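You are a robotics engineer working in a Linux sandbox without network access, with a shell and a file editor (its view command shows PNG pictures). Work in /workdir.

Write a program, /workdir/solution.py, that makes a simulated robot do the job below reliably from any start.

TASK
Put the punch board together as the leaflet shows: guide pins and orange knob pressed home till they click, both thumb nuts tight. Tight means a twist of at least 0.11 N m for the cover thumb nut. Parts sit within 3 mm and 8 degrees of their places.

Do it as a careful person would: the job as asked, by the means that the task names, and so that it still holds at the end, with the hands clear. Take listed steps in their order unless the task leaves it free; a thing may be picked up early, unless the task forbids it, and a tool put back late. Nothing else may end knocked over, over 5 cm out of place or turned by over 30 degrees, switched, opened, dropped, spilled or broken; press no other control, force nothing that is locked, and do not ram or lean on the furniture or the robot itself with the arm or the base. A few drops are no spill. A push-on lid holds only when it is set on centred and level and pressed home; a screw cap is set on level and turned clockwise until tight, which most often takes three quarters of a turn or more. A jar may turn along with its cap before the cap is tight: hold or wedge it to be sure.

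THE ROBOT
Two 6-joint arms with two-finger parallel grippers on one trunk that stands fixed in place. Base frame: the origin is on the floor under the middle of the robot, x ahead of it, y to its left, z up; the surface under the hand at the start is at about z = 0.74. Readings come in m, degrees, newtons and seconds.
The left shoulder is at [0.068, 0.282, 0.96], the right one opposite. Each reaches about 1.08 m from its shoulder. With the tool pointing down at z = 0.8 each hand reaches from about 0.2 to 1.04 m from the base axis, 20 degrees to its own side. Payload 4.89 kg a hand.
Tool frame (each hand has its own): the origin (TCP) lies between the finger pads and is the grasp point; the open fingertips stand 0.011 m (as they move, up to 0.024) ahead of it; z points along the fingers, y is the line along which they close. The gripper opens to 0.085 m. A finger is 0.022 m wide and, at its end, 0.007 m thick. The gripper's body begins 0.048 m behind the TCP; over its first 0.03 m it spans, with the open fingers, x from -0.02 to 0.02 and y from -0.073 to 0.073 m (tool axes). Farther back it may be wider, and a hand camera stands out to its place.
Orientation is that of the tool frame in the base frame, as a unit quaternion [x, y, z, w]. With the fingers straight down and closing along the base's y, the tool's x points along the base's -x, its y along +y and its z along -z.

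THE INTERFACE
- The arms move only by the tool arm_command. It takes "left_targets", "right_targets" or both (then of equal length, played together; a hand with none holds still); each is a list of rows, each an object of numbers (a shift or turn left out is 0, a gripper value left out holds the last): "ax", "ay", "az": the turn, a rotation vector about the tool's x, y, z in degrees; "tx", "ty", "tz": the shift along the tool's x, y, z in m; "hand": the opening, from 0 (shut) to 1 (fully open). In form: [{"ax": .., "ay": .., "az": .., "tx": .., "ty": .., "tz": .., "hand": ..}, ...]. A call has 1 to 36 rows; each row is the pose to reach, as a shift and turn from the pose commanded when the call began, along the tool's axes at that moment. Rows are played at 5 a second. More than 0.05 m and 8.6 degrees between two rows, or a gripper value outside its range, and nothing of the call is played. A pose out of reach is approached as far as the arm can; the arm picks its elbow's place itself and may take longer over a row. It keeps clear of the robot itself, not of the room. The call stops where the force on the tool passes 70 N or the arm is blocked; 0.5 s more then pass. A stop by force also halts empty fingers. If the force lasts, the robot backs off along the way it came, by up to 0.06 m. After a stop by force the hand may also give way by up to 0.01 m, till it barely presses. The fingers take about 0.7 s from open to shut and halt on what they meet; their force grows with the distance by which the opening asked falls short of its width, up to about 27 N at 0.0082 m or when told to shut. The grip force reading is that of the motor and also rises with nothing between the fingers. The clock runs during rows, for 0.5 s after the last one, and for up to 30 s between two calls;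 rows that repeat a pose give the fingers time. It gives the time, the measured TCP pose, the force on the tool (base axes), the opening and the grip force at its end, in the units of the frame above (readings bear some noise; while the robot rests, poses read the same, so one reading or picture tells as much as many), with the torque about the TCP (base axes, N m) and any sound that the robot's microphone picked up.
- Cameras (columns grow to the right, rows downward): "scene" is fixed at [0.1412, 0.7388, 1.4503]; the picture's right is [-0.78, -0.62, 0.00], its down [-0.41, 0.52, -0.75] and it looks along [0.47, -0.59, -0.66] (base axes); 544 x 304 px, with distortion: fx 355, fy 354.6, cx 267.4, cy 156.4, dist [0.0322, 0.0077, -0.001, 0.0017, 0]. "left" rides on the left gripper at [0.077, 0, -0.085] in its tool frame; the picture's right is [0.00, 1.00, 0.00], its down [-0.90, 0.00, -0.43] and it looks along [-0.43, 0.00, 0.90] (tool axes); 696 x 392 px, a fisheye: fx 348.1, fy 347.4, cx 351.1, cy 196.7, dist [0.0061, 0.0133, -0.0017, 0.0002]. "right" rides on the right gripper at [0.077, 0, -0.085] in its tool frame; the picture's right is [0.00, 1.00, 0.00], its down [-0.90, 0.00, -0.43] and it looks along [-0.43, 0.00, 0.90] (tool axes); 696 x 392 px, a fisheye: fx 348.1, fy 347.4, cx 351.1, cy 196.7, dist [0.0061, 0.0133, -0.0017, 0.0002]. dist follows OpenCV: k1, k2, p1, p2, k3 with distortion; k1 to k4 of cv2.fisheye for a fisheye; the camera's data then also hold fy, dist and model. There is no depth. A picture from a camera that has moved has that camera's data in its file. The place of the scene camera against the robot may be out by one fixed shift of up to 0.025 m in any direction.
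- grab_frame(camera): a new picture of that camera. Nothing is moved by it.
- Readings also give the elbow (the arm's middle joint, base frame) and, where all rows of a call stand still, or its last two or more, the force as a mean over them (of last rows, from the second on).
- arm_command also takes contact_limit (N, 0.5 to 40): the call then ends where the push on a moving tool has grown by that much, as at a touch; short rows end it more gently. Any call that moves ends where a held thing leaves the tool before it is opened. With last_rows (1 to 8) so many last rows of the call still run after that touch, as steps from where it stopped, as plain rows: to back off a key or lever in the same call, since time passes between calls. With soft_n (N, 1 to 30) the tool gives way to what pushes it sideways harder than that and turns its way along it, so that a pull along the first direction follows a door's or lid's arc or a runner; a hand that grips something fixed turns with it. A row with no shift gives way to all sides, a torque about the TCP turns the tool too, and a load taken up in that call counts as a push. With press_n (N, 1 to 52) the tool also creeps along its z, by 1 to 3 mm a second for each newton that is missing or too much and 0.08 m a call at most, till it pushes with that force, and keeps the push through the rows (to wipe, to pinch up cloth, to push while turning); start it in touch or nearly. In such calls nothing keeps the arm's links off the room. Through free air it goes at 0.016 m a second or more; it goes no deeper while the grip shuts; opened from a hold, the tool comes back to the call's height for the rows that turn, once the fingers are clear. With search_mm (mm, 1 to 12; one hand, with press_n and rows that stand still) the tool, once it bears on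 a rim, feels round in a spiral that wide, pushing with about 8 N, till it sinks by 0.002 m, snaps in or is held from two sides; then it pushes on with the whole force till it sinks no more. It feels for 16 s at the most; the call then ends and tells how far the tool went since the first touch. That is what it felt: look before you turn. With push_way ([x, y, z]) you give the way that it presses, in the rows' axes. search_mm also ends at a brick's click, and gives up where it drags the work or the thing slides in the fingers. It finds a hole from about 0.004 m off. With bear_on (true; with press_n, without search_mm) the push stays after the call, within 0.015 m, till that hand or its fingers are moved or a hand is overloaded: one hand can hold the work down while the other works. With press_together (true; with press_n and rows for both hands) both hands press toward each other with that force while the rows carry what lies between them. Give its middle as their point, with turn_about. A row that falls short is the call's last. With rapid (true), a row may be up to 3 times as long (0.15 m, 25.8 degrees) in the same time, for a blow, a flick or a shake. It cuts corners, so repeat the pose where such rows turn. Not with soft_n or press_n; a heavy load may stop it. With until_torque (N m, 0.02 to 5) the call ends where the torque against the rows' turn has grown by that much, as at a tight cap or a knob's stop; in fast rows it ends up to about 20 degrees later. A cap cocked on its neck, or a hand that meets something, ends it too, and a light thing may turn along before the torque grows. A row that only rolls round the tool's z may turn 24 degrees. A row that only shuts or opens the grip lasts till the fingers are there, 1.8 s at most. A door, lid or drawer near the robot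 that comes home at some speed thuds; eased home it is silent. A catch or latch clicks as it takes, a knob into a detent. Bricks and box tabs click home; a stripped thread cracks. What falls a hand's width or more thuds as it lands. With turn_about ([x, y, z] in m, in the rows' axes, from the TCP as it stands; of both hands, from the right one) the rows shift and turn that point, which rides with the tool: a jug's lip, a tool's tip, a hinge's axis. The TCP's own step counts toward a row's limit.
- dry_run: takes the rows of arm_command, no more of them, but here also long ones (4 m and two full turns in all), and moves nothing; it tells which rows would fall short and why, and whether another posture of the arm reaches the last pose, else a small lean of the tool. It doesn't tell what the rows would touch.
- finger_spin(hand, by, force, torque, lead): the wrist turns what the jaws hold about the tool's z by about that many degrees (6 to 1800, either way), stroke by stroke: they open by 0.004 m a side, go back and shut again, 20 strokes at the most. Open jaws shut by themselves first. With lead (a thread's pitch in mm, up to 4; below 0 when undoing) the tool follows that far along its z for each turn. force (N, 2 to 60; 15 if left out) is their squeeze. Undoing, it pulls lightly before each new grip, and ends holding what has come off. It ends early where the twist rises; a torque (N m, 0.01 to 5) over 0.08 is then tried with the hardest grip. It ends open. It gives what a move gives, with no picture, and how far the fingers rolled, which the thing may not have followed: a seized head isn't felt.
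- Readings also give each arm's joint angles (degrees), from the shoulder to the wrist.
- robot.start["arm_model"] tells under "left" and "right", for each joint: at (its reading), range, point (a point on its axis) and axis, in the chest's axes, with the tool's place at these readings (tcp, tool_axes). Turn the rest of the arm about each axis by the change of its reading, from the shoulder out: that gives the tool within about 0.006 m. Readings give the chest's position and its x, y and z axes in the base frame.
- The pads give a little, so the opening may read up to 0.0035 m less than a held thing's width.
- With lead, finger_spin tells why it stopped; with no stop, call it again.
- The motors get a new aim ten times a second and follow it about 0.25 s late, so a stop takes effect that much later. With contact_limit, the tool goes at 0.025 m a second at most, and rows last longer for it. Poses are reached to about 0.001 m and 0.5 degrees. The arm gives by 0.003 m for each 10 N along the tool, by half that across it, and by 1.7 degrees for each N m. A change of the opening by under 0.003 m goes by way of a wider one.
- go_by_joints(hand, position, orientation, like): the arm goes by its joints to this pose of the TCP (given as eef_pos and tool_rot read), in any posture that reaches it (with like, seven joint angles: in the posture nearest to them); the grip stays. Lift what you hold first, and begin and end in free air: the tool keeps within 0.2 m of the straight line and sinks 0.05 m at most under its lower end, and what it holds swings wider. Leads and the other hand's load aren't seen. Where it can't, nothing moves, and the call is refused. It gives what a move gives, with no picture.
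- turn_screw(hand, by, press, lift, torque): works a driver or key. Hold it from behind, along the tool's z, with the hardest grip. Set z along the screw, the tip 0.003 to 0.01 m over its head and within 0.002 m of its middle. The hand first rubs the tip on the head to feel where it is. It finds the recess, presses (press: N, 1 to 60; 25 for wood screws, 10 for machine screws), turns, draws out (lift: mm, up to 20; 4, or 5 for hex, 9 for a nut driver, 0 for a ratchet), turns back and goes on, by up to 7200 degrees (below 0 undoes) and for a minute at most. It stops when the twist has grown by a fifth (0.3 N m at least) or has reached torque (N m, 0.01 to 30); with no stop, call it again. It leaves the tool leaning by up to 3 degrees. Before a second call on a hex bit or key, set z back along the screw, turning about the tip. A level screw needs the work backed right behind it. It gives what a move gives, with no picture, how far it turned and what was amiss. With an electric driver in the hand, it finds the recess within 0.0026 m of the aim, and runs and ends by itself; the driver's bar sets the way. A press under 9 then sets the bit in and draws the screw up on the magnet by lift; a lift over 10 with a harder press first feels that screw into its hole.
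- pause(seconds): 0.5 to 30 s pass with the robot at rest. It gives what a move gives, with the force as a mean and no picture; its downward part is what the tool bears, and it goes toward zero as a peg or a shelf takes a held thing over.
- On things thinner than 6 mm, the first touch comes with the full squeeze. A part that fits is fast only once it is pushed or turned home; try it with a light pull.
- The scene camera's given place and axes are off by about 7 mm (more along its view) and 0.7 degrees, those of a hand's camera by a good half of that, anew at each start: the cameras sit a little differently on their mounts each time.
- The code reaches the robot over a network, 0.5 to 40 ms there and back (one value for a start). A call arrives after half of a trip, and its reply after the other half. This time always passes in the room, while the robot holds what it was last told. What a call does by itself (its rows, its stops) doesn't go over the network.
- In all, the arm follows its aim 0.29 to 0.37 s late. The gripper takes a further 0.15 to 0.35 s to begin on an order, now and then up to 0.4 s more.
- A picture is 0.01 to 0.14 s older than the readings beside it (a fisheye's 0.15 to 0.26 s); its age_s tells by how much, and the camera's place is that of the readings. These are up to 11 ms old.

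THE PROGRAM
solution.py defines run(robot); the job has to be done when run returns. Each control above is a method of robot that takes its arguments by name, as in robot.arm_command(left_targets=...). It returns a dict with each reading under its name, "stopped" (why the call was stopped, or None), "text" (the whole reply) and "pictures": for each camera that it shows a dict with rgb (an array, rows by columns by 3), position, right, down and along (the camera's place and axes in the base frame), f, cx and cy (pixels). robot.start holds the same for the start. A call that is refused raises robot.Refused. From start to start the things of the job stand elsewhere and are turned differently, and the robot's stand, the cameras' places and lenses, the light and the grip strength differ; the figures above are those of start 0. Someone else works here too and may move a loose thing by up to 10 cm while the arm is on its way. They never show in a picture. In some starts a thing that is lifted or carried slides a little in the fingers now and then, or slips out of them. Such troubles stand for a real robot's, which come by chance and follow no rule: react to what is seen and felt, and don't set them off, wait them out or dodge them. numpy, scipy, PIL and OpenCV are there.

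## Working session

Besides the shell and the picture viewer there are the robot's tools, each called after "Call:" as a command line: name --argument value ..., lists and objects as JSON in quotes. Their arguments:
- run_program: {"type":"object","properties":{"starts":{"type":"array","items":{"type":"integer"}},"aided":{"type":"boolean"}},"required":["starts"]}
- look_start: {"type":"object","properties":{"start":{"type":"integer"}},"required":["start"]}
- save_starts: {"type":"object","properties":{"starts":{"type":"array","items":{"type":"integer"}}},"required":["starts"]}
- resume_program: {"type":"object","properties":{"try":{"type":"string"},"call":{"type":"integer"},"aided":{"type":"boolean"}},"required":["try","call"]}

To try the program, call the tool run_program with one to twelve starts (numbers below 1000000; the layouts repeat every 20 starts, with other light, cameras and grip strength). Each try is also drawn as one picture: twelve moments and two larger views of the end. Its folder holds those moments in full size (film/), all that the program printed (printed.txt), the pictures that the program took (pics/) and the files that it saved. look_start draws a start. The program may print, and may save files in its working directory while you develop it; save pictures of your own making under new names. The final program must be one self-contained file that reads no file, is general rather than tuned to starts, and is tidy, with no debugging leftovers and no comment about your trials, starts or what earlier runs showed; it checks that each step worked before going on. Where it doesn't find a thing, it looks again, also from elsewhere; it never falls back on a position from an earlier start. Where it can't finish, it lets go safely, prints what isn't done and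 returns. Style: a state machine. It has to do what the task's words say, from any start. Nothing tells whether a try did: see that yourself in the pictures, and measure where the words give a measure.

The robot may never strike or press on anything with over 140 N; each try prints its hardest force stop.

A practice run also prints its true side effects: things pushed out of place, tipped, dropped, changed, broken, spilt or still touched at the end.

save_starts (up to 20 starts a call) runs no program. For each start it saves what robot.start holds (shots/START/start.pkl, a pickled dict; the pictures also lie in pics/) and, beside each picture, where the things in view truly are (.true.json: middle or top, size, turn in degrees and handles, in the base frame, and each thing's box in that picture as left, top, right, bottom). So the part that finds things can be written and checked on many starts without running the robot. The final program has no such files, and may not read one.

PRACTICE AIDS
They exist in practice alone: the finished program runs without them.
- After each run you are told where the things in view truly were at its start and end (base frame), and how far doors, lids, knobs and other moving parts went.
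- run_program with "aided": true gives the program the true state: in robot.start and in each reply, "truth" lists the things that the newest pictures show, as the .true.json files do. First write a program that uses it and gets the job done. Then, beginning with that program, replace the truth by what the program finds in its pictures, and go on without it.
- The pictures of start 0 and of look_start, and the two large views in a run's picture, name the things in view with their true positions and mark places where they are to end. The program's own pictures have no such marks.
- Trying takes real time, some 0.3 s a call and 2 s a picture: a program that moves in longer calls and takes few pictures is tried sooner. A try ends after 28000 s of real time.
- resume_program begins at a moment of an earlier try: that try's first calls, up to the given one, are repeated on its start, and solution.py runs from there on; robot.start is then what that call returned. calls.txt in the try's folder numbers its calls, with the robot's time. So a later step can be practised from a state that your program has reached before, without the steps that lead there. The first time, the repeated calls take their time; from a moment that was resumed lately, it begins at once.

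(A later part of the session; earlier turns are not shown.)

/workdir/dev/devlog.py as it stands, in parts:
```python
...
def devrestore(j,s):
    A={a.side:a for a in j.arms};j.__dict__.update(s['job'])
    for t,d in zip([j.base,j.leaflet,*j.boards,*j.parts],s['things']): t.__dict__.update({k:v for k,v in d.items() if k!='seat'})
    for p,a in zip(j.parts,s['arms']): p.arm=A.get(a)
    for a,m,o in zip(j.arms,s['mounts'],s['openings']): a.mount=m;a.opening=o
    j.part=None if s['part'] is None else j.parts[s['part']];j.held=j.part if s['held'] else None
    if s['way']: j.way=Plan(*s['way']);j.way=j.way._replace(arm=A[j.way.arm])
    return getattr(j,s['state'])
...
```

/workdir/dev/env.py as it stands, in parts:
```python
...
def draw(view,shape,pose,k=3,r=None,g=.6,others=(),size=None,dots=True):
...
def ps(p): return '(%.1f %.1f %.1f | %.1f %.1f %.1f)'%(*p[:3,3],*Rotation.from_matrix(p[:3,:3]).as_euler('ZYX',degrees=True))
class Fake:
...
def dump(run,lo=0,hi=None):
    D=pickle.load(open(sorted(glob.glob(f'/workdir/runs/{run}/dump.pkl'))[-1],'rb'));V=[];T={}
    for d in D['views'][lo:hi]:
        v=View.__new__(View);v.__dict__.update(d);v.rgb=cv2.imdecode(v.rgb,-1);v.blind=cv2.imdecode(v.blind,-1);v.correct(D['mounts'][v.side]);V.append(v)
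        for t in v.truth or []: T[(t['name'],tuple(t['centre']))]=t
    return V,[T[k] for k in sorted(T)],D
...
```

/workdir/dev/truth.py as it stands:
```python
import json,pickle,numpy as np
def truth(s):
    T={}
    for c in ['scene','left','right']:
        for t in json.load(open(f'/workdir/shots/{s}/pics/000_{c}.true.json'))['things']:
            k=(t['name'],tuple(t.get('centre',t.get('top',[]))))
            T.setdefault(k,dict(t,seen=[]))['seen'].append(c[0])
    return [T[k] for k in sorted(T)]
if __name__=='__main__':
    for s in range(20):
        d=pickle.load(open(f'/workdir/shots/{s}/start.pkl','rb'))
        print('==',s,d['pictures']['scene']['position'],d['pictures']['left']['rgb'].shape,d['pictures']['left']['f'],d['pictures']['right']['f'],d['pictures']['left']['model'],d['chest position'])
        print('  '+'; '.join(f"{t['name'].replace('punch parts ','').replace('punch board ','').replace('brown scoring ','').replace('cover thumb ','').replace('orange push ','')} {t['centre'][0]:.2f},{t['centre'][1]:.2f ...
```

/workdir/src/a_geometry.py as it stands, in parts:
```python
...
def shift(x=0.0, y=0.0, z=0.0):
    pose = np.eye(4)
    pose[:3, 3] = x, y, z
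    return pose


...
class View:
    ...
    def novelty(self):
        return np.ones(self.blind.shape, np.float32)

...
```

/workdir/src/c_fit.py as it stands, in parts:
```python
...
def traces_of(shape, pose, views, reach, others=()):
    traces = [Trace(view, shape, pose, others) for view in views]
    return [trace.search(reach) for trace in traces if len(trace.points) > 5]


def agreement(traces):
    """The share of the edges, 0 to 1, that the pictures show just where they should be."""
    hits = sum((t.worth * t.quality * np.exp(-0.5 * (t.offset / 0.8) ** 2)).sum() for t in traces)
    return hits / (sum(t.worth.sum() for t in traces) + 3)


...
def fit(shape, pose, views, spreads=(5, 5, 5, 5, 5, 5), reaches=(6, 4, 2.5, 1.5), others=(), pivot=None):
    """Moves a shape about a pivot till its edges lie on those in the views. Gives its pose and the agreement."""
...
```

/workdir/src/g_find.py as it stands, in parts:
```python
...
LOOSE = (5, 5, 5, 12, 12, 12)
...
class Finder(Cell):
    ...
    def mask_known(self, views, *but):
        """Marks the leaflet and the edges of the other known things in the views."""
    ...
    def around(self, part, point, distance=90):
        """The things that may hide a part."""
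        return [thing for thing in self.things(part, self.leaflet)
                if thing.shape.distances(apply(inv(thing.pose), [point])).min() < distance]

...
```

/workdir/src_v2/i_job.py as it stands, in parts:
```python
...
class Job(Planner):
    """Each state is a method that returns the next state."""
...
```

```bash
cd /workdir && cat src/i_job.py
```

```text
# ---------------------------------------------------------------- the job, as a state machine

TWIST = 0.15
PITCH = 0.8
PATIENCE = {"survey": 4, "search": 8, "locate": 24, "pick": 12, "carry": 24, "insert": 10, "push": 3,
            "tighten": 12, "loosen": 2, "check": 10, "inspect": 3}


class Stuck(Exception):
    """The job can't go on."""


class Job(Planner):
    """Each state is a method that returns the next state."""

    def __init__(self, robot):
        super().__init__(robot)
        self.part, self.way, self.views = self.parts[0], None, []
        self.visits = Counter()
        self.spin = self.as_seen = self.last_seen = None
        self.troubles = []

    # -------- helpers

    def enter(self, state):
        """Runs a state, unless it has come up too often for this part."""
        name = state.__name__
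        self.visits[name] += 1
        if self.visits[name] > PATIENCE.get(name, 30):
            raise Stuck(f"'{name}' didn't lead on")
        return state()

    def over_seat(self, height):
        """The tool pose that holds the part so far above its seat."""
        return self.seat_of(self.part) @ shift(z=height) @ self.spin @ inv(self.part.in_hand)

    def height(self):
        """How far the held part is above its seat."""
        return self.part.arm.tool[2, 3] - self.over_seat(0)[2, 3]

    def see_hold(self, view, guess):
        """Where the held part seems to be in the hand, and how well the view shows it there."""
        spreads = (0.01, 0.3, 0.01, 0.01, 0.01, 0.01) if self.part.round else (1.5, 0.3, 2, 0.5, 5, 0.5)
        pose, score = fit(self.part.shape, view.tool @ guess, [view], spreads, NEAR,
                          self.around(self.part, view.tool[:3, 3]), view.tool @ shift(z=15))
        return inv(view.tool) @ pose, score

    def follow_slide(self, view):
        """Takes account of how the held part has slid in the fingers. One view can't tell a round part's tilt."""
        part, down = self.part, unit(-view.tool[2, :3] * (1, 0, 1))
        slides = product(np.arange(-8, 8.1, 0.5), [0]) if part.round else product((0, 3, 6, 10), (0, 12, -12))
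        sights = [(*self.see_hold(view, shift(*by * down) @ about((0, 0, 15), turn(y=tilt)) @ self.as_seen), by, tilt)
                  for by, tilt in slides]
        seen, score, by, _ = max(sights, key=lambda s: s[1] + 0.07 * (abs(s[2]) < 1.2 and not s[3]))
        moved = apply(seen, part.shape.middle) - apply(self.as_seen, part.shape.middle)
        slid = score > 0.33 and (np.linalg.norm(moved) > 1.2 or gap(seen, self.as_seen)[1] > 1 + 35 / part.shape.radius)
        log('slide', slid, moved, turn_of(seen @ inv(self.as_seen)), score, 'w', part.arm.width, 'expect', apply(view.tool @ part.in_hand, part.shape.middle), devtruth(part, view.tool))  #DEV
        if slid:
            part.in_hand, self.as_seen = seen @ inv(self.as_seen) @ part.in_hand, seen
        part.pose = view.tool @ part.in_hand

    def let_go(self):
        arm = self.part.arm
        if arm.holding:
            self.part.pose = arm.tool @ self.part.in_hand
        self.held, arm.holding = None, False
        arm.grip(max(self.way.width, arm.width) + 8)

    @staticmethod
    def rise(arm):
        """Takes the hand up and away from the work."""
        arm.move(arm.drawn_in(shift(z=16) @ arm.aim), step=5, rest=0)
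        arm.move(arm.drawn_in(shift(z=65) @ arm.aim), step=20, rest=0)

    def on_seat(self, part, views):
        """The part's pose on or near its seat, and how well the views show it there."""
        seat = self.seat_of(part)
        tilt = min(4, part.shape.radius / 7)
        guesses = [seat @ shift(z=z) @ turn(x=lean) for z in {0, part.proud / 2, part.proud} for lean in (0, 4)]
        return best_fit(part.shape, guesses, views, (1.5, 1.5, 2, tilt, tilt, 2), NEAR, self.around(part, seat[:3, 3]))

    def off_seat(self, part, pose):
        """How far the part's middle is beside and above its place, and by how much the part is turned."""
        seat = self.seat_of(part)
        x, y, z = apply(pose, part.shape.middle) - apply(seat, part.shape.middle)
        turned = angle(pose[:3, 2], seat[:3, 2]) if part.round else gap(pose, seat)[1]
        return np.hypot(x, y), z, min(turned, 180 - turned) if part.reversible else turned

    def sits(self, part, pose, height):
        beside, above, turned = self.off_seat(part, pose)
        return beside < 2.8 and above < height + 2.5 and turned < 7

    # -------- states: finding

    def survey(self):
        """Looks at the whole table."""
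        self.views = self.sweep((0, 100, -70, 40)[self.visits["survey"] - 1])
        if self.base.pose is None:
            return self.tune_cameras
        return self.take_stock if self.follow_base(self.views) else self.survey

    def tune_cameras(self):
        """Calibrates both hand cameras on the base."""
        guesses = self.guess_base(self.views)
        if not guesses:
            return self.survey
        self.base.pose = guesses[0]
        self.find_leaflet(self.views)
        for arm in reversed(self.arms):
            own = [view for view in self.views if view.side == arm.side]
            for stance in ((300, 0, -12), (250, 0, 0, 22), (240, -70), (270, -130),
                           (250, 0, 20), (250, 0, 0, -22), (270, 70), (240, 130)):
                own += self.look(arm, apply(self.base.pose, (0, 15, 10)), *stance)
            showing = [view for view in own if Trace(view, self.base.shape, self.base.pose).share > 0.5]
            pose, mount, score = calibrate(self.base.shape, self.base.pose, showing, arm.mount)
            log(arm.side, len(showing), pose, mount, score)  #DEV
            if score < 0.55:
                self.base.pose = None
                return self.survey
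            self.base.pose, arm.mount = pose, mount
            for view in own:
                view.correct(mount)
            self.views = [view for view in self.views if view.side != arm.side] + own
        self.find_leaflet(self.views)
        return self.take_stock

    def take_stock(self):
        """Finds the boards and the loose parts."""
        for board in self.boards:
            self.find_board(board, self.views)
        self.find_parts([part for part in self.parts if not part.done], self.views)
        missing = any(thing.pose is None for thing in (self.part, *self.boards))
        return self.survey if missing else self.locate

    def search(self):
        """Looks round the place where the part was last seen."""
        part, centre, yaw = self.part, shift(*self.last_seen[:2], TABLE), 50 * self.visits["search"]
        arm = self.nearer_arm(self.last_seen)
        part.pose, self.views = None, self.look(arm, centre[:3, 3], 220, 0)
        for way in range(yaw, yaw + 360, 72):
            self.views += self.look(arm, apply(centre @ turn(z=way), (85, 0, 0)), 220, 0)
        if np.linalg.norm(self.last_seen - self.base.middle) < 200:
            self.follow_base(self.views)
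        self.find_parts([part], self.views, self.last_seen[:2] - 200, self.last_seen[:2] + 200, 0.7)
        if part.pose is not None:
            return self.locate
        by_seat = np.linalg.norm((self.last_seen - self.seat_of(part)[:3, 3])[:2]) < 20
        return self.check if by_seat and self.visits["search"] % 2 else self.survey

    def locate(self):
        """Measures the part's pose from near by, and from more sides if it is small or doesn't lie flat."""
        part, views = self.part, []
        if part.pose is None:
            return self.survey
        self.last_seen = part.middle
        for yaw in ((0, 80), (40, -50), (-80, 15))[(self.visits["locate"] - 1) % 3]:
            views += self.mask_known(self.look_over(part.middle, 175 + 0.6 * part.shape.radius, yaw), part)
            pose, score, flat = self.measure(part, views)
            if score < SEEN - 0.08 or flat and score > SEEN and not isinstance(part, Spring):
                break
        if score < SEEN:
            part.not_at.append(part.middle)
            return self.search
        part.pose = pose
        log('located', part.pose, part.middle, flat, devtruth(part, part.pose))  #DEV
        return self.check if self.sits(part, pose, part.proud) and self.visits["check"] < 4 else self.pick

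    # -------- states: moving a part

    def pick(self):
        """Plans the grasp, makes sure that the part is still there, and brings the open fingers round it."""
        part, way = self.part, self.plan_to_seat(self.part)
        self.spin = way.arm and inv(self.seat_of(part)) @ way.target
        if way.cost > 6:
            staged = self.plan_to_table(part)
            if staged.cost + 3 + 5 * self.visits["lay_down"] < way.cost:
                way, self.spin = staged, None
        if not way.arm:
            return self.locate
        self.way, part.arm, arm, tool = way, way.arm, way.arm, way.source @ way.hold
        self.tried.append(tool)
        log('plan', self.spin is not None, way.cost, arm.side, 'hold', way.hold, 'pick', tool, 'put', way.target @ way.hold, way.opening, way.slack)  #DEV

        up = unit(tool[2, :3] * (1, 0, 1))
        clear = apply(part.pose, part.shape.skin)[:, 2].max() + 8 - apply(tool, (0, 0, 24))[2]
        self.travel(arm, arm.drawn_in(shift(z=45) @ tool @ shift(*up * clear)), way.opening)
        arm.move(arm.drawn_in(tool @ shift(*up * clear)), step=12, rest=2)
        pose, score = fit(part.shape, part.pose, [arm.view()], (1, 1, 0.3, 1, 1, 2), NEAR, self.around(part, part.middle))
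        log('hover', pose, score, gap(pose, part.pose)[0])  #DEV
        if score < 0.28 or gap(pose, part.pose)[0] > 2:
            self.rise(arm)
            return self.locate
        if arm.feel(tool, 3) and gap(tool, arm.tool)[0] > 2.5:
            self.rise(arm)
            return self.survey if self.visits["pick"] % 3 == 0 else self.locate
        if isinstance(part, Pin) and abs(part.pose[2, 2]) < 0.5:
            arm.feel(tool @ shift(*up * -3), 0.7, 2)
        log('down', inv(tool) @ arm.tool, arm.force)  #DEV
        return self.grasp

    def grasp(self):
        """Shuts the fingers, checks the width of what they hold, and lifts it."""
        part, way, arm = self.part, self.way, self.way.arm
        arm.grip(0)
        log('gripped', arm.width, arm.force)  #DEV
        if abs(arm.width - way.width + 0.5) > min(3, 1.5 + way.width / 20):
            part.not_at += [part.middle] * int(arm.width < 2.5)
            arm.grip(way.opening)
            self.rise(arm)
            return self.locate
        x, _, z = (inv(arm.tool) @ way.source)[:3, 3]
        part.in_hand = placed(inv(way.hold), (x, inv(way.hold)[1, 3], z))
        self.held, arm.holding, arm.clicked = part, True, False
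        self.as_seen = part.in_hand if part.round else self.see_hold(arm.view(), part.in_hand)[0]
        if arm.feel(arm.aim @ shift(*unit(arm.tool[2, :3] * (1, 0, 1)) * 13), 3, 12):
            self.let_go()
            self.rise(arm)
            return self.locate
        return self.lay_down if self.spin is None else self.carry

    def lay_down(self):
        """Sets the part down where it can be taken anew."""
        part, arm = self.part, self.part.arm
        self.convey(arm, shift(z=16) @ self.way.target @ inv(part.in_hand))
        self.follow_slide(arm.view())
        tool = self.way.target @ inv(part.in_hand)
        if not arm.feel(shift(z=7) @ tool, 5):
            arm.feel(shift(z=-4) @ tool, 1, 2)
        log('laid', (arm.tool - tool)[:3, 3], arm.force)  #DEV
        self.let_go()
        self.rise(arm)
        return self.finish if self.troubles else self.locate

    def carry(self):
        """Brings the part over its seat, and looks whether the part and the base are still where they were."""
        part, arm = self.part, self.part.arm
        self.convey(arm, self.over_seat(max(part.stroke + 12, TABLE + 40 - self.seat_of(part)[2, 3])))
        view = arm.view()
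        self.follow_slide(view)
        if not self.follow_base([view]) and not self.follow_base(self.look_over(self.base.middle, 320, 0, arm)):
            return self.put_aside
        tool, nut = self.over_seat(self.way.slack), isinstance(part, Nut)
        if not arm.reaches(tool, -25 if nut else -3):
            return self.put_aside
        astray = gap(arm.tool, arm.drawn_in(placed(tool, (*tool[:2, 3], arm.tool[2, 3]))))[0] > 8
        return self.carry if astray else self.insert

    def put_aside(self):
        """Chooses a place on the table for a part that can't go on its seat as it is held."""
        part, arm = self.part, self.part.arm
        spot, back = shift(*self.free_spot(part)), inv(part.in_hand)
        options = [(10 * rank + min(99, self.strain(arm, target @ back, 30)), target)
                   for rank, rest in enumerate(part.rests + part.fallen) for yaw in range(0, 360, 30)
                   for target in part.equals(spot @ turn(z=yaw) @ part.resting(rest))]
        self.way = self.way._replace(target=min(options, key=lambda option: option[0])[1])
        return self.lay_down

    def insert(self):
        """Lowers the part by touch. If it catches on the way, the hand feels round for the way in."""
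        part, arm, slack = self.part, self.part.arm, self.way.slack
        deep_enough = max(part.proud, part.slack / 2, slack) + 1.8
        if not arm.feel(self.over_seat(part.stroke + 6), 5):
            if not arm.feel(self.over_seat(max(part.stroke - 5, slack)), 1):
                arm.feel(self.over_seat(slack or -3), 1.5)
        log('home', self.height(), (arm.tool - self.over_seat(0))[:2, 3], arm.force)  #DEV
        if self.height() > deep_enough:
            self.follow_slide(arm.view())
        if self.height() > deep_enough:
            arm.press(9 if part.snaps else 7, search_mm=4 + 2 * (self.visits["insert"] % 3 == 2))
            if part.wobbly:
                arm.feel(self.over_seat(self.height() + 0.5), 0.5, 3)
                arm.feel(self.over_seat(min(slack or -3, self.height())), 1)
            elif self.height() > slack:
                arm.feel(shift(z=-4) @ arm.aim, 1)
            log('searched', self.height(), (arm.tool - self.over_seat(0))[:2, 3], arm.force)  #DEV
        if self.height() > deep_enough + 0.7 and not arm.clicked and not isinstance(part, Knob):
            return self.withdraw
        if part.snaps:
            return self.snap
        return {Nut: self.tighten, Cover: self.draw_near}.get(type(part), self.release)

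    def withdraw(self):
        """Lifts a part that didn't go in, to try again; every third time with a new hold."""
        part, arm = self.part, self.part.arm
        arm.move(arm.drawn_in(shift(z=part.stroke + 8 - self.height()) @ arm.aim), step=4)
        return self.carry if self.visits["withdraw"] % 3 else self.put_aside

    def draw_near(self):
        """Slides the base a little by the cover, if no hand could stand upright over a stud."""
        arm = self.part.arm
        tools = [self.seat_of(nut) @ shift(z=75) @ DOWN for nut in self.parts if isinstance(nut, Nut)]
        pull = max((min(((other.drawn_in(tool) - tool)[:3, 3] for other in self.arms), key=np.linalg.norm)
                    for tool in tools), key=np.linalg.norm)
        if pull.any():
            pull = unit(pull) * min(np.linalg.norm(pull) + 4, 38)
            log('pull', pull)  #DEV
            arm.move(shift(*pull + 1.5 * unit(pull)) @ arm.aim, shift(*pull) @ arm.aim, step=2, contact_limit=20)
            self.move_base(shift(*pull) @ self.base.pose)
        return self.release

    def release(self):
        self.let_go()
        self.rise(self.part.arm)
        return self.check

    # -------- states: making a part fast

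    def snap(self):
        """Presses the held part home, with no more force than the fingers' hold bears."""
        part, arm = self.part, self.part.arm
        for force in (12, 15):
            if not arm.clicked:
                arm.press(force)
                log('snap', self.height(), (arm.tool - self.over_seat(0))[:2, 3], arm.force, arm.clicked)  #DEV
        part.clicked = arm.clicked
        if not part.clicked and self.visits["snap"] % 2:
            self.follow_slide(arm.view())
            if self.height() > 2:
                return self.withdraw
        return self.release

    def come_down(self, tool, opening, leans):
        """Brings a hand from above to just short of a pose at the part, or of one that is as good."""
        arm, tool = self.plan_from_above(self.part, tool, opening, leans)
        if not arm:
            raise Stuck("no hand has room there")
        self.part.arm, arm.clicked = arm, False
        self.travel(arm, arm.drawn_in(shift(z=60) @ tool), opening)
        arm.feel(shift(z=6) @ tool, 5)
        return arm, tool

    def push(self):
        """Presses with a shut finger on top of a part that hasn't clicked yet."""
        part = self.part
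        top = shift(*apply(part.pose, (0, 0, part.shape.skin[:, 2].max())))
        arm, tool = self.come_down(top @ DOWN @ shift(0, 3.5 * isinstance(part, Pin), -fingertips(0)), 0, (0, -8, -18))
        arm.feel(shift(z=-8) @ tool, 1, 3)
        log('touch', (arm.tool - tool)[:3, 3], arm.tool[:3, 3])  #DEV
        for force in (16, 24, 32, 40):
            if not arm.clicked:
                arm.press(force)
        part.fast, part.clicked = True, arm.clicked
        self.rise(arm)
        return self.check

    def tighten(self):
        """Spins the nut down its stud till it bears the twist."""
        part, arm = self.part, self.part.arm
        self.held, arm.holding, part.pose = None, False, self.seat_of(part)
        reply = arm.note(self.robot.finger_spin(hand=arm.side, by=1080, force=15, torque=TWIST, lead=PITCH))
        log('spin', self.height(), (arm.tool - self.over_seat(0))[:2, 3], reply['stopped'], reply.get('fingers rolled'), reply.get('strokes'))  #DEV
        part.fast = "torque asked for" in str(reply["stopped"])
        if not part.fast and self.visits["tighten"] % 4:
            x, y, z = apply(part.pose, (0, 0, fingertips(22) + 4))
            upright = swing(arm.tool[:3, 2], -UP) @ arm.tool
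            arm.feel(placed(upright, (x, y, max(z, arm.tool[2, 3]))), 2)
            return self.tighten
        self.rise(arm)
        return self.check

    def loosen(self):
        """Turns a nut back that hasn't run down its stud, so that it can start afresh."""
        middle = shift(*self.seat_of(self.part)[:2, 3], self.part.pose[2, 3] + fingertips(22) + 4)
        arm, tool = self.come_down(middle @ DOWN, 32, (0,))
        arm.feel(tool, 2)
        arm.note(self.robot.finger_spin(hand=arm.side, by=-180, force=30, lead=-PITCH))
        return self.tighten

    # -------- states: checking and ending

    def check(self):
        """Looks whether the part sits on its seat, if need be from other sides too."""
        part, views = self.part, []
        part.pose = self.seat_of(part)
        self.last_seen = part.middle
        for yaw in ((0, 80), (-70, 40))[(self.visits["check"] - 1) % 2]:
            views += self.look_over((part.middle + apply(self.base.pose, (0, 40, 30))) / 2, 200, yaw, part.arm)
            self.follow_base(views)
            pose, score = self.on_seat(part, views)
            log('   seat', part.name, inv(self.base.pose) @ pose, score, np.array(self.off_seat(part, pose)), part.fast, devtruth(part, pose))  #DEV
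            if score > (0.35 if part.fast else 0.46) and self.sits(part, pose, part.proud):
                part.pose = pose
                break
        else:
            part.fast = False
            if not part.clicked:
                return self.search
        if part.proud and not part.clicked and not (part.fast and self.sits(part, pose, 0)):
            return self.push if part.snaps else self.loosen
        part.done, self.views = True, views
        return self.next_part

    def next_part(self):
        """Turns to the next part, and measures the part that it goes on."""
        self.visits, self.tried = Counter(inspect=self.visits["inspect"]), []
        if all(part.done for part in self.parts):
            return self.inspect
        self.part = next(part for part in self.parts if not part.done)
        host = self.part.host
        if host:
            spreads = LEVEL if isinstance(host, Die) else (1, 1, 0.3, 4, 2, 1)
            host.pose, score = best_fit(host.shape, (host.pose, self.seat_of(host)), self.views, spreads, NEAR,
                                        self.around(host, host.middle))
            log('   host', host.name, inv(self.base.pose) @ host.pose, score, devtruth(host, host.pose))  #DEV
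        return self.locate

    def recover(self):
        """The part has slipped out of the hand."""
        self.part.pose = self.part.arm.tool @ self.part.in_hand
        self.held, self.part.arm.holding, self.last_seen = None, False, self.part.middle
        self.part.clicked = self.part.arm.clicked
        self.rise(self.part.arm)
        return self.check if self.off_seat(self.part, self.part.pose)[0] < 6 else self.search

    def inspect(self):
        """Looks whether all that shows of the finished board is still in its place."""
        middle = apply(self.base.pose, (0, 50, 30))
        self.views = [view for yaw in (-45, 45) for view in self.look_over(middle, 270, yaw)]
        self.follow_base(self.views)
        for part in self.parts:
            if part.host is None and not isinstance(part, Die) and not part.fast:
                pose, score = self.on_seat(part, self.views)
                part.done = score > 0.3 and self.off_seat(part, pose)[0] < 4
                log('   final', part.name, score, np.array(self.off_seat(part, pose)))  #DEV
        return self.finish if all(part.done for part in self.parts) else self.next_part

    def give_up(self):
        """Sets down what the hand still holds; if that goes wrong too, opens the hand where it is."""
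        if self.held and len(self.troubles) == 1:
            return self.put_aside
        if self.held:
            self.let_go()
        return self.finish if len(self.troubles) < 3 else None

    def finish(self):
        """Takes the hands clear."""
        for arm in self.arms:
            self.travel(arm, arm.home, 85)


def run(robot):
    robot = devwrap(robot)  #DEV
    job = Job(robot)
    state = job.survey
    state = devresume(job, state)  #DEV
    while state:
        devstate(job, state)  #DEV
        try:
            state = job.enter(state)
        except Dropped:
            print(f"The {job.part.name} slipped out of the hand.")
            state = job.recover
        except (Stuck, robot.Refused) as trouble:
            job.troubles.append(f"{job.part.name}: {trouble}")
            state = job.give_up
        except Exception: devsave(job); raise  #DEV
    devsave(job)  #DEV
    missing = [part.name for part in job.parts if not part.done]
    print(f"Not done: {', '.join(missing)} ({job.troubles[0]})." if missing else "The punch board is put together.")
```

```bash
cd /workdir && cat dev/env.py dev/refind.py dev/det.py dev/devlog.py dev/ed.py dev/flow.py; ls runs | tail -40
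```

```text
import sys,pickle,glob,time,json,os
sys.path.insert(0,'/workdir/dev')
from mont import mont,crop
from truth import truth
for _f in sorted(glob.glob('/workdir/src/*.py')): exec(compile(open(_f).read(),_f,'exec'))
np.set_printoptions(suppress=True,linewidth=200,precision=2)
def T4(t):
    T=shift(*t[0]*1000);T[:3,:3]=t[1];return T
def closeups():
    V=[];m=pickle.load(open('/workdir/tmp/m9t.pkl','rb'))
    for run in('004_start9','005_start9'):
        for p in pickle.load(open(f'/workdir/runs/{run}/log.pkl','rb')):
            tool=T4(p['tcp']);v=View(p,tool@CAMERA);v.tool=tool;v.tag=p['tag'];v.side=p['hand'];v.correct(m[v.side]);v.mask(hand_shape(85,False),tool,5);V.append(v)
    return lambda *t:[v for v in V if v.tag in t]
def draw(view,shape,pose,k=3,r=None,g=.6,others=(),size=None,dots=True):
    t=Trace(view,shape,pose,others)
    if len(t.points)<2: return np.zeros((10,10,3),np.uint8)
    t.search(2);lo,hi=t.pixels.min(0),t.pixels.max(0);c=(lo+hi)/2
    r=r or (hi-lo).max()/2+8
    if size: k=size/2/r
    im=np.ascontiguousarray(crop(view.rgb,c,r,k,g))
    for p,q,o in zip(t.pixels,t.quality,t.offset) if dots else ():
        x=(p-c+r)*k;cv2.circle(im,(int(x[0]*16),int(x[1]*16)),12,(0,255,0) if q>.4 and abs(o)<.8 else (255,0,0),-1,cv2.LINE_AA,4)
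    return im
def ps(p): return '(%.1f %.1f %.1f | %.1f %.1f %.1f)'%(*p[:3,3],*Rotation.from_matrix(p[:3,:3]).as_euler('ZYX',degrees=True))
class Fake:
    def __init__(s,n): s.start=pickle.load(open(f'/workdir/shots/{n%20}/start.pkl','rb'))
def survey(s,run='006'):
    D,T=pickle.load(open(glob.glob(f'/workdir/runs/*_start{s}/survey.pkl')[0],'rb'));V=[]
    for d in D: v=View.__new__(View);v.__dict__.update(d);V.append(v)
    return V,T
exec(open('/workdir/dev/devlog.py').read())
def dump(run,lo=0,hi=None):
    D=pickle.load(open(sorted(glob.glob(f'/workdir/runs/{run}/dump.pkl'))[-1],'rb'));V=[];T={}
    for d in D['views'][lo:hi]:
        v=View.__new__(View);v.__dict__.update(d);v.rgb=cv2.imdecode(v.rgb,-1);v.blind=cv2.imdecode(v.blind,-1);v.correct(D['mounts'][v.side]);V.append(v)
        for t in v.truth or []: T[(t['name'],tuple(t['centre']))]=t
    return V,[T[k] for k in sorted(T)],D
SETS=[0,1,2,23,24,5,26,7,8,29,30,31,32,13,34,35,36,17,38,39]
def dataset(s):
    if s<20:
        V,T=survey(s);m=pickle.load(open('/workdir/tmp/cal.pkl','rb'))[s]
        for v in V: v.correct(m[v.side]);v.state='cal' if v.tag=='cal' else 'survey'
    else: V,T,_=dump(f'009_start{s}')
    for v in V: v.blind[:]=0;v.mask(hand_shape(85,False),v.tool,7)
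    return V,T
"""refind.py RUN ... : repeats the search / locate states of tries on their recorded views"""
exec(open('dev/env.py').read());cv2.setNumThreads(1)
N=['die b','guide','guide','spring','spring','notch','inch f','centim','head','thumb','thumb','knob','stylus']
for arg in sys.argv[2:]:
    run,*only=arg.split(':');V,T,D=dump(run);S=D['snaps'];last=None
    for a,b in zip(S,S[1:]):
        if a['state']==sys.argv[1] and b['v']>a['v'] and (not only or str(a['v']) in only):
            j=Job(Fake(int(run.split('start')[1])));devrestore(j,dict(a,state='search'));p=j.part;vs=V[a['v']:b['v']];t0=time.time();_ST['echo']=bool(os.environ.get('ECHO'))
            tr=list({tuple(t['centre']):t for v in vs for t in v.truth if N[a['part']] in t['name']}.values());sc=[]
            if sys.argv[1]=='search':
                p.pose=None;j.follow_base(vs) if np.linalg.norm(j.last_seen-j.base.middle)<200 else 0
                j.find_parts([p],vs,j.last_seen[:2]-200,j.last_seen[:2]+200,.7)
                if p.pose is not None: sc=['%.2f'%j.recognise(p,p.pose,best_views(vs,p.middle,4))[1]]
            else: p.pose,*sc=j.measure(p,j.mask_known(vs,p));sc[0]='%.2f'%sc[0]
            m=j.last_seen if p.pose is None else p.middle;t=min(tr,key=lambda t:np.linalg.norm(np.array(t['centre'])*1000-m),default=None)
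            print(run,a['v'],p.name,'NONE' if p.pose is None else 'tilt %d'%angle(p.pose[:3,2],UP),*sc,t and ('true',t['tilt'],(np.array(t['centre'])*1000-m).round(1)),'%.0fs'%(time.time()-t0),flush=True)
exec(open('dev/env.py').read());cv2.setNumThreads(1)
KEY={'die':'die b','spring':'spring','notch':'notch','inch':'inch f','centim':'centim','head':'head','thumb':'thumb','knob':'knob','pin':'guide','stylus':'stylus'}
for s in (SETS[int(sys.argv[1])::2] if len(sys.argv)<3 else map(int,sys.argv[2:])):
    V,T=dataset(s);t0=time.time();c=Finder(Fake(s));b=[t for t in T if 'base' in t['name']][0];c.base.pose=shift(b['centre'][0]*1000,b['centre'][1]*1000,740)@turn(z=b['yaw'])
    _ST['echo']=1;print('==',s);c.find_leaflet(V);[c.find_board(b,V) for b in c.boards];t1=time.time();c.find_parts(c.parts,V);o=[]
    for p in c.parts:
        k=[KEY[k] for k in KEY if k in p.name][0];tr=[t for t in T if k in t['name']]
        if p.pose is None: o.append(f'{p.name} MISSING {[t["centre"] for t in tr]}');continue
        K=apply(p.pose,p.shape.skin);m=p.middle;t=min(tr,key=lambda t:np.linalg.norm(np.array(t['centre'])*1000-m));d=np.linalg.norm(np.array(t['centre'])*1000-m);tilt=angle(p.pose[:3,2],UP)
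        if d>2 or abs(tilt-t['tilt'])>4: o.append('%s d%.1f tilt %d/%d'%(p.name,d,tilt,t['tilt']))
    print('RES',s,round(t1-t0),round(time.time()-t1),o,flush=True)
import pickle,time
np.set_printoptions(suppress=True,linewidth=250,precision=2)
_LOG=[];_VIEWS=[];_TRUTH=[];_ST=dict(t=0,n=0,t0=time.time())
def ps(p): return 'None' if p is None else '(%.1f %.1f %.1f | %.1f %.1f %.1f)'%(*p[:3,3],*Rotation.from_matrix(p[:3,:3]).as_euler('ZYX',degrees=True))
def log(*a):
    s='[%d t%.0f v%d] '%(_ST['n'],_ST['t'],len(_VIEWS))+' '.join(ps(x) if getattr(x,'shape',0)==(4,4) else '%.2f'%x if isinstance(x,(float,np.floating)) else str(x) for x in a)
    if _ST.get('echo'): print(s)
    elif _ST.get('live'): open('log.txt','a').write(s+'\n')
def devnote(arm,r):
    _ST['t']=r.get('t',0)
    if r is not arm.robot.start:
        _ST['n']+=1;_ST['live']=1;open('replies.txt','a').write('#%d %s\n'%(_ST['n'],' | '.join(l for l in r['text'].split('\n') if not l.startswith(('chest','left_' if arm.side=='right' else 'right_','truth')) and 'elbow' not in l and 'allow a turn' not in l and 'angles' not in l)))
def devview(arm,v):
    v.n=len(_VIEWS);v.width=arm.width;v.t=_ST['t'];v.state=_ST.get('state')
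    d=dict(v.__dict__);d['rgb']=cv2.imencode('.png',v.rgb)[1];d['blind']=cv2.imencode('.png',v.blind)[1];d['truth']=_ST.get('truth');d.pop('novelty',0);_VIEWS.append(d)
def devwrap(robot):
    g=robot.grab_frame;_ST['truth']=robot.start.get('truth');_ST['live']=1
    class W:
        start=dict({'arm_model':{'left':{'point':[[.06,.42,0]]},'right':{'point':[[.06,-.42,0]]}}},**(robot.start if 'left_eef_pos' in robot.start else robot.pause(seconds=.5)))
        def __getattr__(s,k): return getattr(robot,k)
        def grab_frame(s,**k):
            r=g(**k);_ST['n']+=1;_ST['truth']=r.get('truth');return r
    return W()
def devsave(c):
    log('real',time.time()-_ST['t0'],'cpu',time.process_time())
    pickle.dump(dict(views=_VIEWS,mounts={a.side:a.mount for a in c.arms},snaps=_TRUTH),open('dump.pkl','wb'))


_KEY={'die':'die b','spring':'spring','notch':'notch','inch':'inch f','centim':'centim','head':'head','thumb':'thumb','knob':'knob','pin':'guide','stylus':'stylus'}
def devtruth(p,near):
    k=[_KEY[k] for k in _KEY if k in p.name][0];tr=[t for t in _ST.get('truth') or [] if k in t['name']]
    if not tr: return ''
    t=min(tr,key=lambda t:np.linalg.norm(np.array(t['centre'])*1000-near[:3,3]));return 'TRUE %s tilt %s z %s'%((np.array(t['centre'])*1000).round(),t['tilt'],t['foot_top_z'])
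_RESUME=None
def devstate(j,state):
    _ST['state']=state.__name__;log('STATE',state.__name__,j.part.name if j.part else '')
    simple=lambda o:{k:v for k,v in o.__dict__.items() if v is None or isinstance(v,(np.ndarray,int,float,bool,str,np.bool_))}
    ev=[j.base,j.leaflet,*j.boards,*j.parts]
    _TRUTH.append(dict(n=_ST['n'],v=len(_VIEWS),state=state.__name__,things=[simple(t) for t in ev],job=simple(j),arms=[p.arm and p.arm.side for p in j.parts],mounts=[a.mount for a in j.arms],openings=[a.opening for a in j.arms],
        part=j.part and j.parts.index(j.part),held=bool(j.held),way=j.way and tuple(j.way._replace(arm=j.way.arm.side))))
def devrestore(j,s):
    A={a.side:a for a in j.arms};j.__dict__.update(s['job'])
    for t,d in zip([j.base,j.leaflet,*j.boards,*j.parts],s['things']): t.__dict__.update({k:v for k,v in d.items() if k!='seat'})
    for p,a in zip(j.parts,s['arms']): p.arm=A.get(a)
    for a,m,o in zip(j.arms,s['mounts'],s['openings']): a.mount=m;a.opening=o
    j.part=None if s['part'] is None else j.parts[s['part']];j.held=j.part if s['held'] else None
    if s['way']: j.way=Plan(*s['way']);j.way=j.way._replace(arm=A[j.way.arm])
    return getattr(j,s['state'])
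def devresume(j,state):
    if not _RESUME: return state
    s=min(pickle.loads(_RESUME),key=lambda r:abs(r[0]-j.robot.start['t']))[1];_ST['n']=s['n'];return devrestore(j,s)

def devtight(j): pass
def sub(f,a,b):
    import glob
    p=f if '/' in f else glob.glob('/workdir/src/*'+f+'.py')[0];s=open(p).read();assert s.count(a)==1,(f,s.count(a),a);open(p,'w').write(s.replace(a,b))
import sys,glob,re
for d in sorted(glob.glob(f'/workdir/runs/{sys.argv[1]}*')):
    o=[];cur=None
    for l in open(d+'/log.txt'):
        m=re.match(r'\[(\d+) t(\d+) v(\d+)\] STATE (\w+) (.*)',l)
        if m:
            if m[5]!=cur: cur=m[5];o.append([cur,m[1]])
            if m[4] not in('next_part',): o[-1].append(m[4])
        if ' real ' in l: real=l.split('real')[1].strip()
    print('==',d.split('/')[-1],real)
    for x in o:
        s=' '.join(x[2:]).replace('survey tune_cameras take_stock ','')
        if not re.fullmatch(r'locate pick carry insert (release|snap release|draw_near release|(tighten ?){1,3}) ?check|finish|inspect finish',s): print('   ',x[0],'@'+x[1],':',s)
002_start1
003_start9
004_start9
005_start9
006_start0
006_start1
006_start13
006_start17
006_start2
006_start5
006_start7
006_start8
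007_start0
008_start0
009_start23
009_start24
009_start26
009_start29
009_start30
009_start31
009_start32
009_start34
009_start35
009_start36
009_start38
009_start39
010_start31
010_start36
010_start40
011_start31
012_start31
013_start41
013_start43
013_start45
013_start46
013_start48
013_start49
013_start51
013_start53
```

```bash
cd /workdir && grep -n "def locate" -A32 src_v2/i_job.py; grep -h "STATE locate \(left guide\|right guide\|stylus\)" -A4 runs/013_start4[135]/log.txt | cut -c1-230 | head -50
```

```text
122:    def locate(self):
123-        """Measures the part's pose from near by."""
124-        part = self.part
125-        if part.pose is None:
126-            return self.survey
127-        self.last_seen = part.middle
128-        yaw = (0, 70, -70)[(self.visits["locate"] - 1) % 3]
129-        views = self.look_over(part.middle, 175 + 0.6 * part.shape.radius, yaw)
130-        pose, score = self.recognise(part, part.pose, views)
131-        if score < SEEN:
132-            return self.search
133-        part.pose = self.settled(part, pose, score, views)
134-        log('located', part.pose, part.middle, devtruth(part, part.pose))  #DEV
135-        return self.pick
136-
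137-    # -------- states: moving a part
138-
139-    def pick(self):
140-        part = self.part
141-        plan = self.plan_to_seat(part)
142-        self.to_seat = plan.cost < 6
143-        if not self.to_seat:
144-            staged = self.plan_to_table(part)
145-            self.to_seat = plan.arm is not None and (plan.cost < staged.cost + 3 or self.visits["lay_down"] > 0)
146-            plan = plan if self.to_seat else staged
147-        if not plan.arm:
148-            return self.locate
149-        self.way, arm, tool = plan, plan.arm, plan.source @ plan.hold
150-        self.spin = inv(self.seat_of(part)) @ plan.target
151-        part.arm, arm.clicked = arm, False
152-        log('plan', self.to_seat, plan.cost, arm.side, 'hold', plan.hold, 'pick', tool, 'put', plan.target @ plan.hold, plan.opening, plan.slack)  #DEV
153-
154-        up = unit(tool[2, :3] * (1, 0, 1))
[96 t202 v41] STATE locate left guide pin
[101 t214 v43]    rec left guide pin (725.1 319.9 746.5 | -90.0 -0.1 0.5) 0.82 [-0.03 -0.02 -1.02] []
[101 t214 v43]    settled (725.0 320.0 746.0 | -98.3 -0.0 -0.0) 0.78
[101 t214 v43] located (725.0 320.0 746.0 | -98.3 -0.0 -0.0) [724.97 319.96 764.75] TRUE [725. 320. 765.] tilt 0 z [0.746, 0.784]
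[101 t214 v43] STATE pick left guide pin
--
[123 t247 v50] STATE locate left guide pin
[127 t256 v52]    rec left guide pin (795.2 83.4 749.8 | 0.0 -0.4 -0.2) 0.80 [ 0.01 -0.07 -1.48] []
[127 t256 v52]    settled (795.0 83.4 750.0 | -116.4 0.0 0.0) 0.80
[127 t256 v52] located (795.0 83.4 750.0 | -116.4 0.0 0.0) [795.01  83.44 768.75] TRUE [795.  83. 769.] tilt 0 z [0.75, 0.788]
[127 t256 v52] STATE pick left guide pin
--
[151 t301 v57] STATE locate right guide pin
[155 t307 v59]    rec right guide pin (725.9 369.0 746.0 | -90.1 -1.5 0.3) 0.77 [-0.02 -0.01 -1.03] []
[155 t307 v59]    settled (725.7 369.9 746.0 | -168.2 0.0 0.0) 0.75
[155 t307 v59] located (725.7 369.9 746.0 | -168.2 0.0 0.0) [725.72 369.87 764.75] TRUE [726. 370. 765.] tilt 0 z [0.746, 0.784]
[155 t307 v59] STATE pick right guide pin
--
[541 t1443 v158] STATE locate stylus
[545 t1451 v160]    rec stylus (879.8 -430.2 746.3 | -87.9 -0.1 -0.2) 0.72 [ 0.18  0.08 -0.97] []
[545 t1451 v160] located (879.8 -430.2 746.3 | -87.9 -0.1 -0.2) [ 879.95 -430.03  798.75] TRUE [ 880. -430.  800.] tilt 0 z [0.746, 0.853]
[545 t1451 v160] STATE pick stylus
[545 t1451 v160] plan True 0.33 right hold (0.0 -0.0 72.3 | -0.0 0.0 180.0) pick (880.0 -430.0 818.6 | 173.4 -0.2 -179.8) put (879.8 -112.0 822.3 | -169.9 0.0 180.0) 26 0
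--
[96 t197 v41] STATE locate left guide pin
[100 t203 v43]    rec left guide pin (674.9 470.3 746.1 | -90.0 0.2 0.0) 0.76 [-0.02 -0.01 -0.94] []
[100 t203 v43]    settled (674.9 470.2 746.0 | -10.2 0.0 0.0) 0.76
[100 t203 v43] located (674.9 470.2 746.0 | -10.2 0.0 0.0) [674.92 470.22 764.75] TRUE [675. 470. 765.] tilt 0 z [0.746, 0.784]
[100 t203 v43] STATE pick left guide pin
--
[129 t258 v50] STATE locate left guide pin
[133 t264 v52]    rec left guide pin (826.5 130.6 743.5 | 125.8 0.6 11.3) 0.44 [ 0.03  0.03 -0.11] []
[133 t264 v52] STATE search left guide pin
[143 t276 v57] base (775.2 120.1 739.9 | -89.9 0.0 0.0) 0.83
[143 t276 v57]    stand left guide pin (675.0 470.2 746.0 | -90.0 -0.0 -0.0) 0.00
--
[143 t276 v57] STATE locate left guide pin
[148 t290 v59]    rec left guide pin (974.3 4.0 753.5 | -9.1 -23.7 83.2) 0.51 [ 0.06  0.02 -1.08] []
[148 t290 v59]    settled (975.2 4.1 743.0 | -13.4 0.0 90.0) 0.23
[148 t290 v59] located (974.3 4.0 753.5 | -9.1 -23.7 83.2) [970.52 -14.2  755.5 ] TRUE [838. 153. 753.] tilt 90 z [0.749, 0.757]
[148 t290 v59] STATE pick left guide pin
[148 t290 v59] STATE locate left guide pin
[152 t299 v61]    rec left guide pin (972.5 4.5 752.7 | -10.1 -16.8 87.7) 0.52 [ 0.05  0.07 -0.46] []
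[152 t299 v61]    settled (973.3 4.6 743.0 | -10.0 0.0 90.0) 0.36
[152 t299 v61] located (972.5 4.5 752.7 | -10.1 -16.8 87.7) [968.99 -13.9  753.42] TRUE [838. 153. 753.] tilt 90 z [0.749, 0.757]
[152 t299 v61] STATE pick left guide pin
[152 t299 v61] STATE locate left guide pin
[156 t308 v63]    rec left guide pin (973.1 5.5 755.6 | -8.6 -33.0 91.2) 0.46 [ 0.02 -0.01 -1.18] []
[156 t308 v63] STATE search left guide pin
[166 t320 v68]    stand left guide pin (675.0 470.2 746.0 | -90.0 -0.0 -0.0) 0.00
```

```bash
cd /workdir && ECHO=1 python3 dev/refind.py locate 013_start41:41:57:158 013_start43:41 2>&1 | cut -c1-220
```

```text
[0 t0 v0]    rec left guide pin (722.4 320.2 745.1 | -89.3 0.8 -5.8) 0.48 [-0.03 -0.02 -1.03] 1.49 0
[0 t0 v0]    flat (724.9 320.0 757.6 | 83.1 -0.0 -0.0) 0.31 True
013_start41 41 left guide pin tilt 0 0.48 True ('true', 0, array([  0.1,   0. , -11.4])) 0s
[0 t0 v0]    rec right guide pin (723.5 369.8 745.0 | -89.7 0.1 -5.4) 0.46 [-0.02 -0.01 -1.04] 1.48 0
[0 t0 v0]    flat (725.8 369.7 757.6 | 89.2 0.0 -0.0) 0.30 True
013_start41 57 right guide pin tilt 0 0.46 True ('true', 0, array([  0.2,   0.3, -11.4])) 0s
[0 t0 v0]    rec stylus (879.8 -430.2 746.3 | -89.6 -0.1 -0.2) 0.65 [ 0.18  0.09 -0.97] 1.50 0
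[0 t0 v0]    flat (880.0 -430.0 768.0 | 125.7 0.0 0.0) 0.28 True
013_start41 158 stylus tilt 0 0.65 False ('true', 0, array([0. , 0. , 1.2])) 0s
[0 t0 v0]    rec left guide pin (673.0 470.1 745.2 | -94.3 -0.6 -4.4) 0.47 [-0.02 -0.01 -0.95] 1.49 0
[0 t0 v0]    flat (675.0 470.4 757.6 | 93.3 -0.0 -0.0) 0.31 True
013_start43 41 left guide pin tilt 0 0.47 True ('true', 0, array([ -0. ,  -0.4, -11.3])) 0s
```

```bash
cd /workdir && grep -n "def pin_shape" -A2 src_v2/b_shapes.py; cat > tmp/t1.py <<'E'
exec(open('dev/env.py').read())
run='013_start41';V,T,D=dump(run,41,43);S=D['snaps'];a=[s for s in S if s['v']==41 and s['state']=='locate'][0]
j=Job(Fake(41));devrestore(j,dict(a,state='search'));p=j.part
true=shift(725,320,746)
print(ps(p.pose),[t.name for t in j.around(p,p.middle,40)])
print(agreement(traces_of(p.shape,true,V,2,[j.boards[0]])), fit(p.shape,true,V,LOOSE,others=[j.boards[0]])[1])
ims=[draw(v,p.shape,true,size=400,r=40,others=[j.boards[0]]) for v in V]
j.mask_known(V,p)
print(agreement(traces_of(p.shape,true,V,2,[j.boards[0]])))
ims+=[draw(v,p.shape,true,size=400,r=40,others=[j.boards[0]]) for v in V]
for v in V: v.rgb=(v.rgb*v.novelty[...,None]).astype(np.uint8)
ims+=[draw(v,p.shape,true,size=400,r=40,others=[j.boards[0]],dots=False) for v in V]
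cv2.imwrite('tmp/a.png',np.vstack([np.hstack([i[:398,:398] for i in ims[k::2]]) for k in (0,1)])[...,::-1])
E
python3 tmp/t1.py
```

```text
55:def pin_shape():
56-    return Shape().rod(0, 0, 3, 2, 35.5, False).ring(0, 0, 0, 1.4).ring(0, 0, 37.5, 1.4)
57-
(724.9 320.0 746.0 | -90.0 -0.3 -0.1) ['board with the pins']
0.518166391388987 0.6233082218252232
0.38694416445442753
```

View /workdir/tmp/a.png

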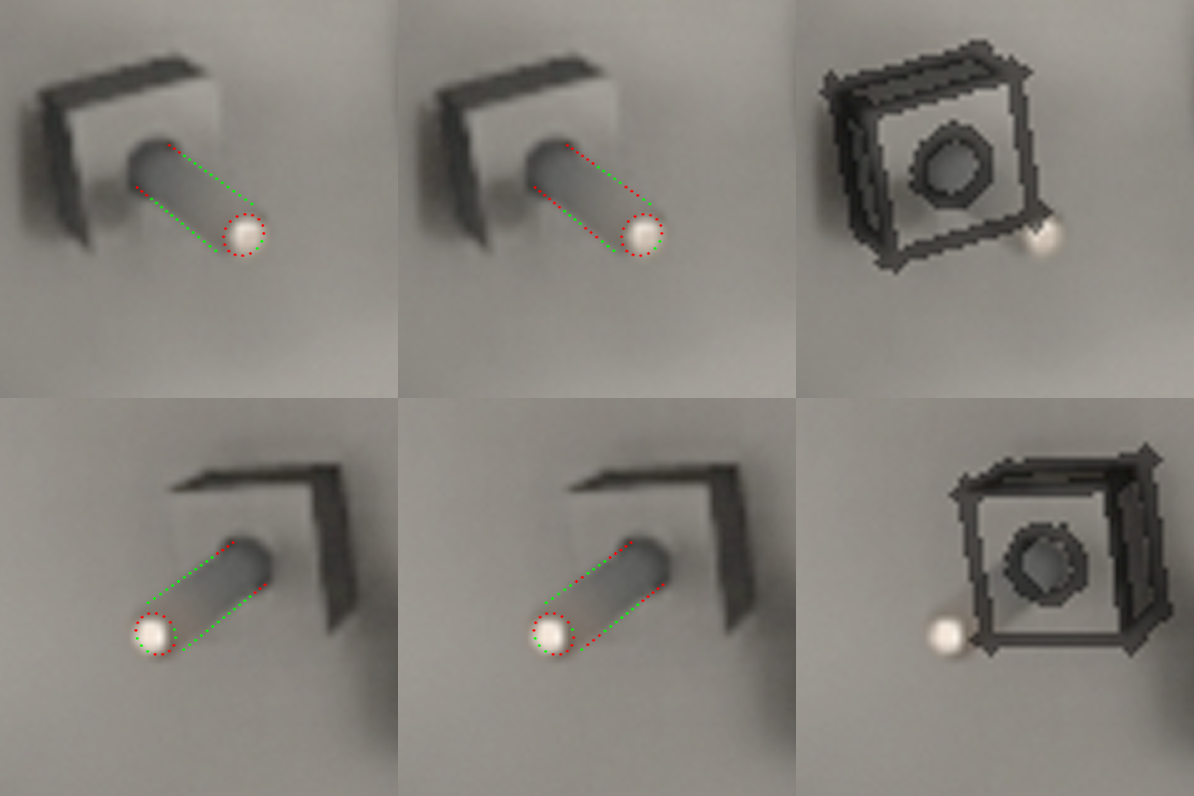

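```bash
cd /workdir && grep -c "STATE search .* pin" runs/01[0-3]*/log.txt; grep -h "STATE search .* pin" runs/013_start4[3569]/log.txt runs/013_start53/log.txt| cut -c1-60 | head -30
```

```text
runs/010_start31/log.txt:0
runs/010_start36/log.txt:0
runs/010_start40/log.txt:0
runs/011_start31/log.txt:0
runs/012_start31/log.txt:0
runs/013_start41/log.txt:1
runs/013_start43/log.txt:4
runs/013_start45/log.txt:0
runs/013_start46/log.txt:0
runs/013_start48/log.txt:0
runs/013_start49/log.txt:0
runs/013_start51/log.txt:0
runs/013_start53/log.txt:1
[133 t264 v52] STATE search left guide pin
[156 t308 v63] STATE search left guide pin
[191 t377 v80] STATE search left guide pin
[205 t398 v87] STATE search left guide pin
[122 t246 v49] STATE search left guide pin
```

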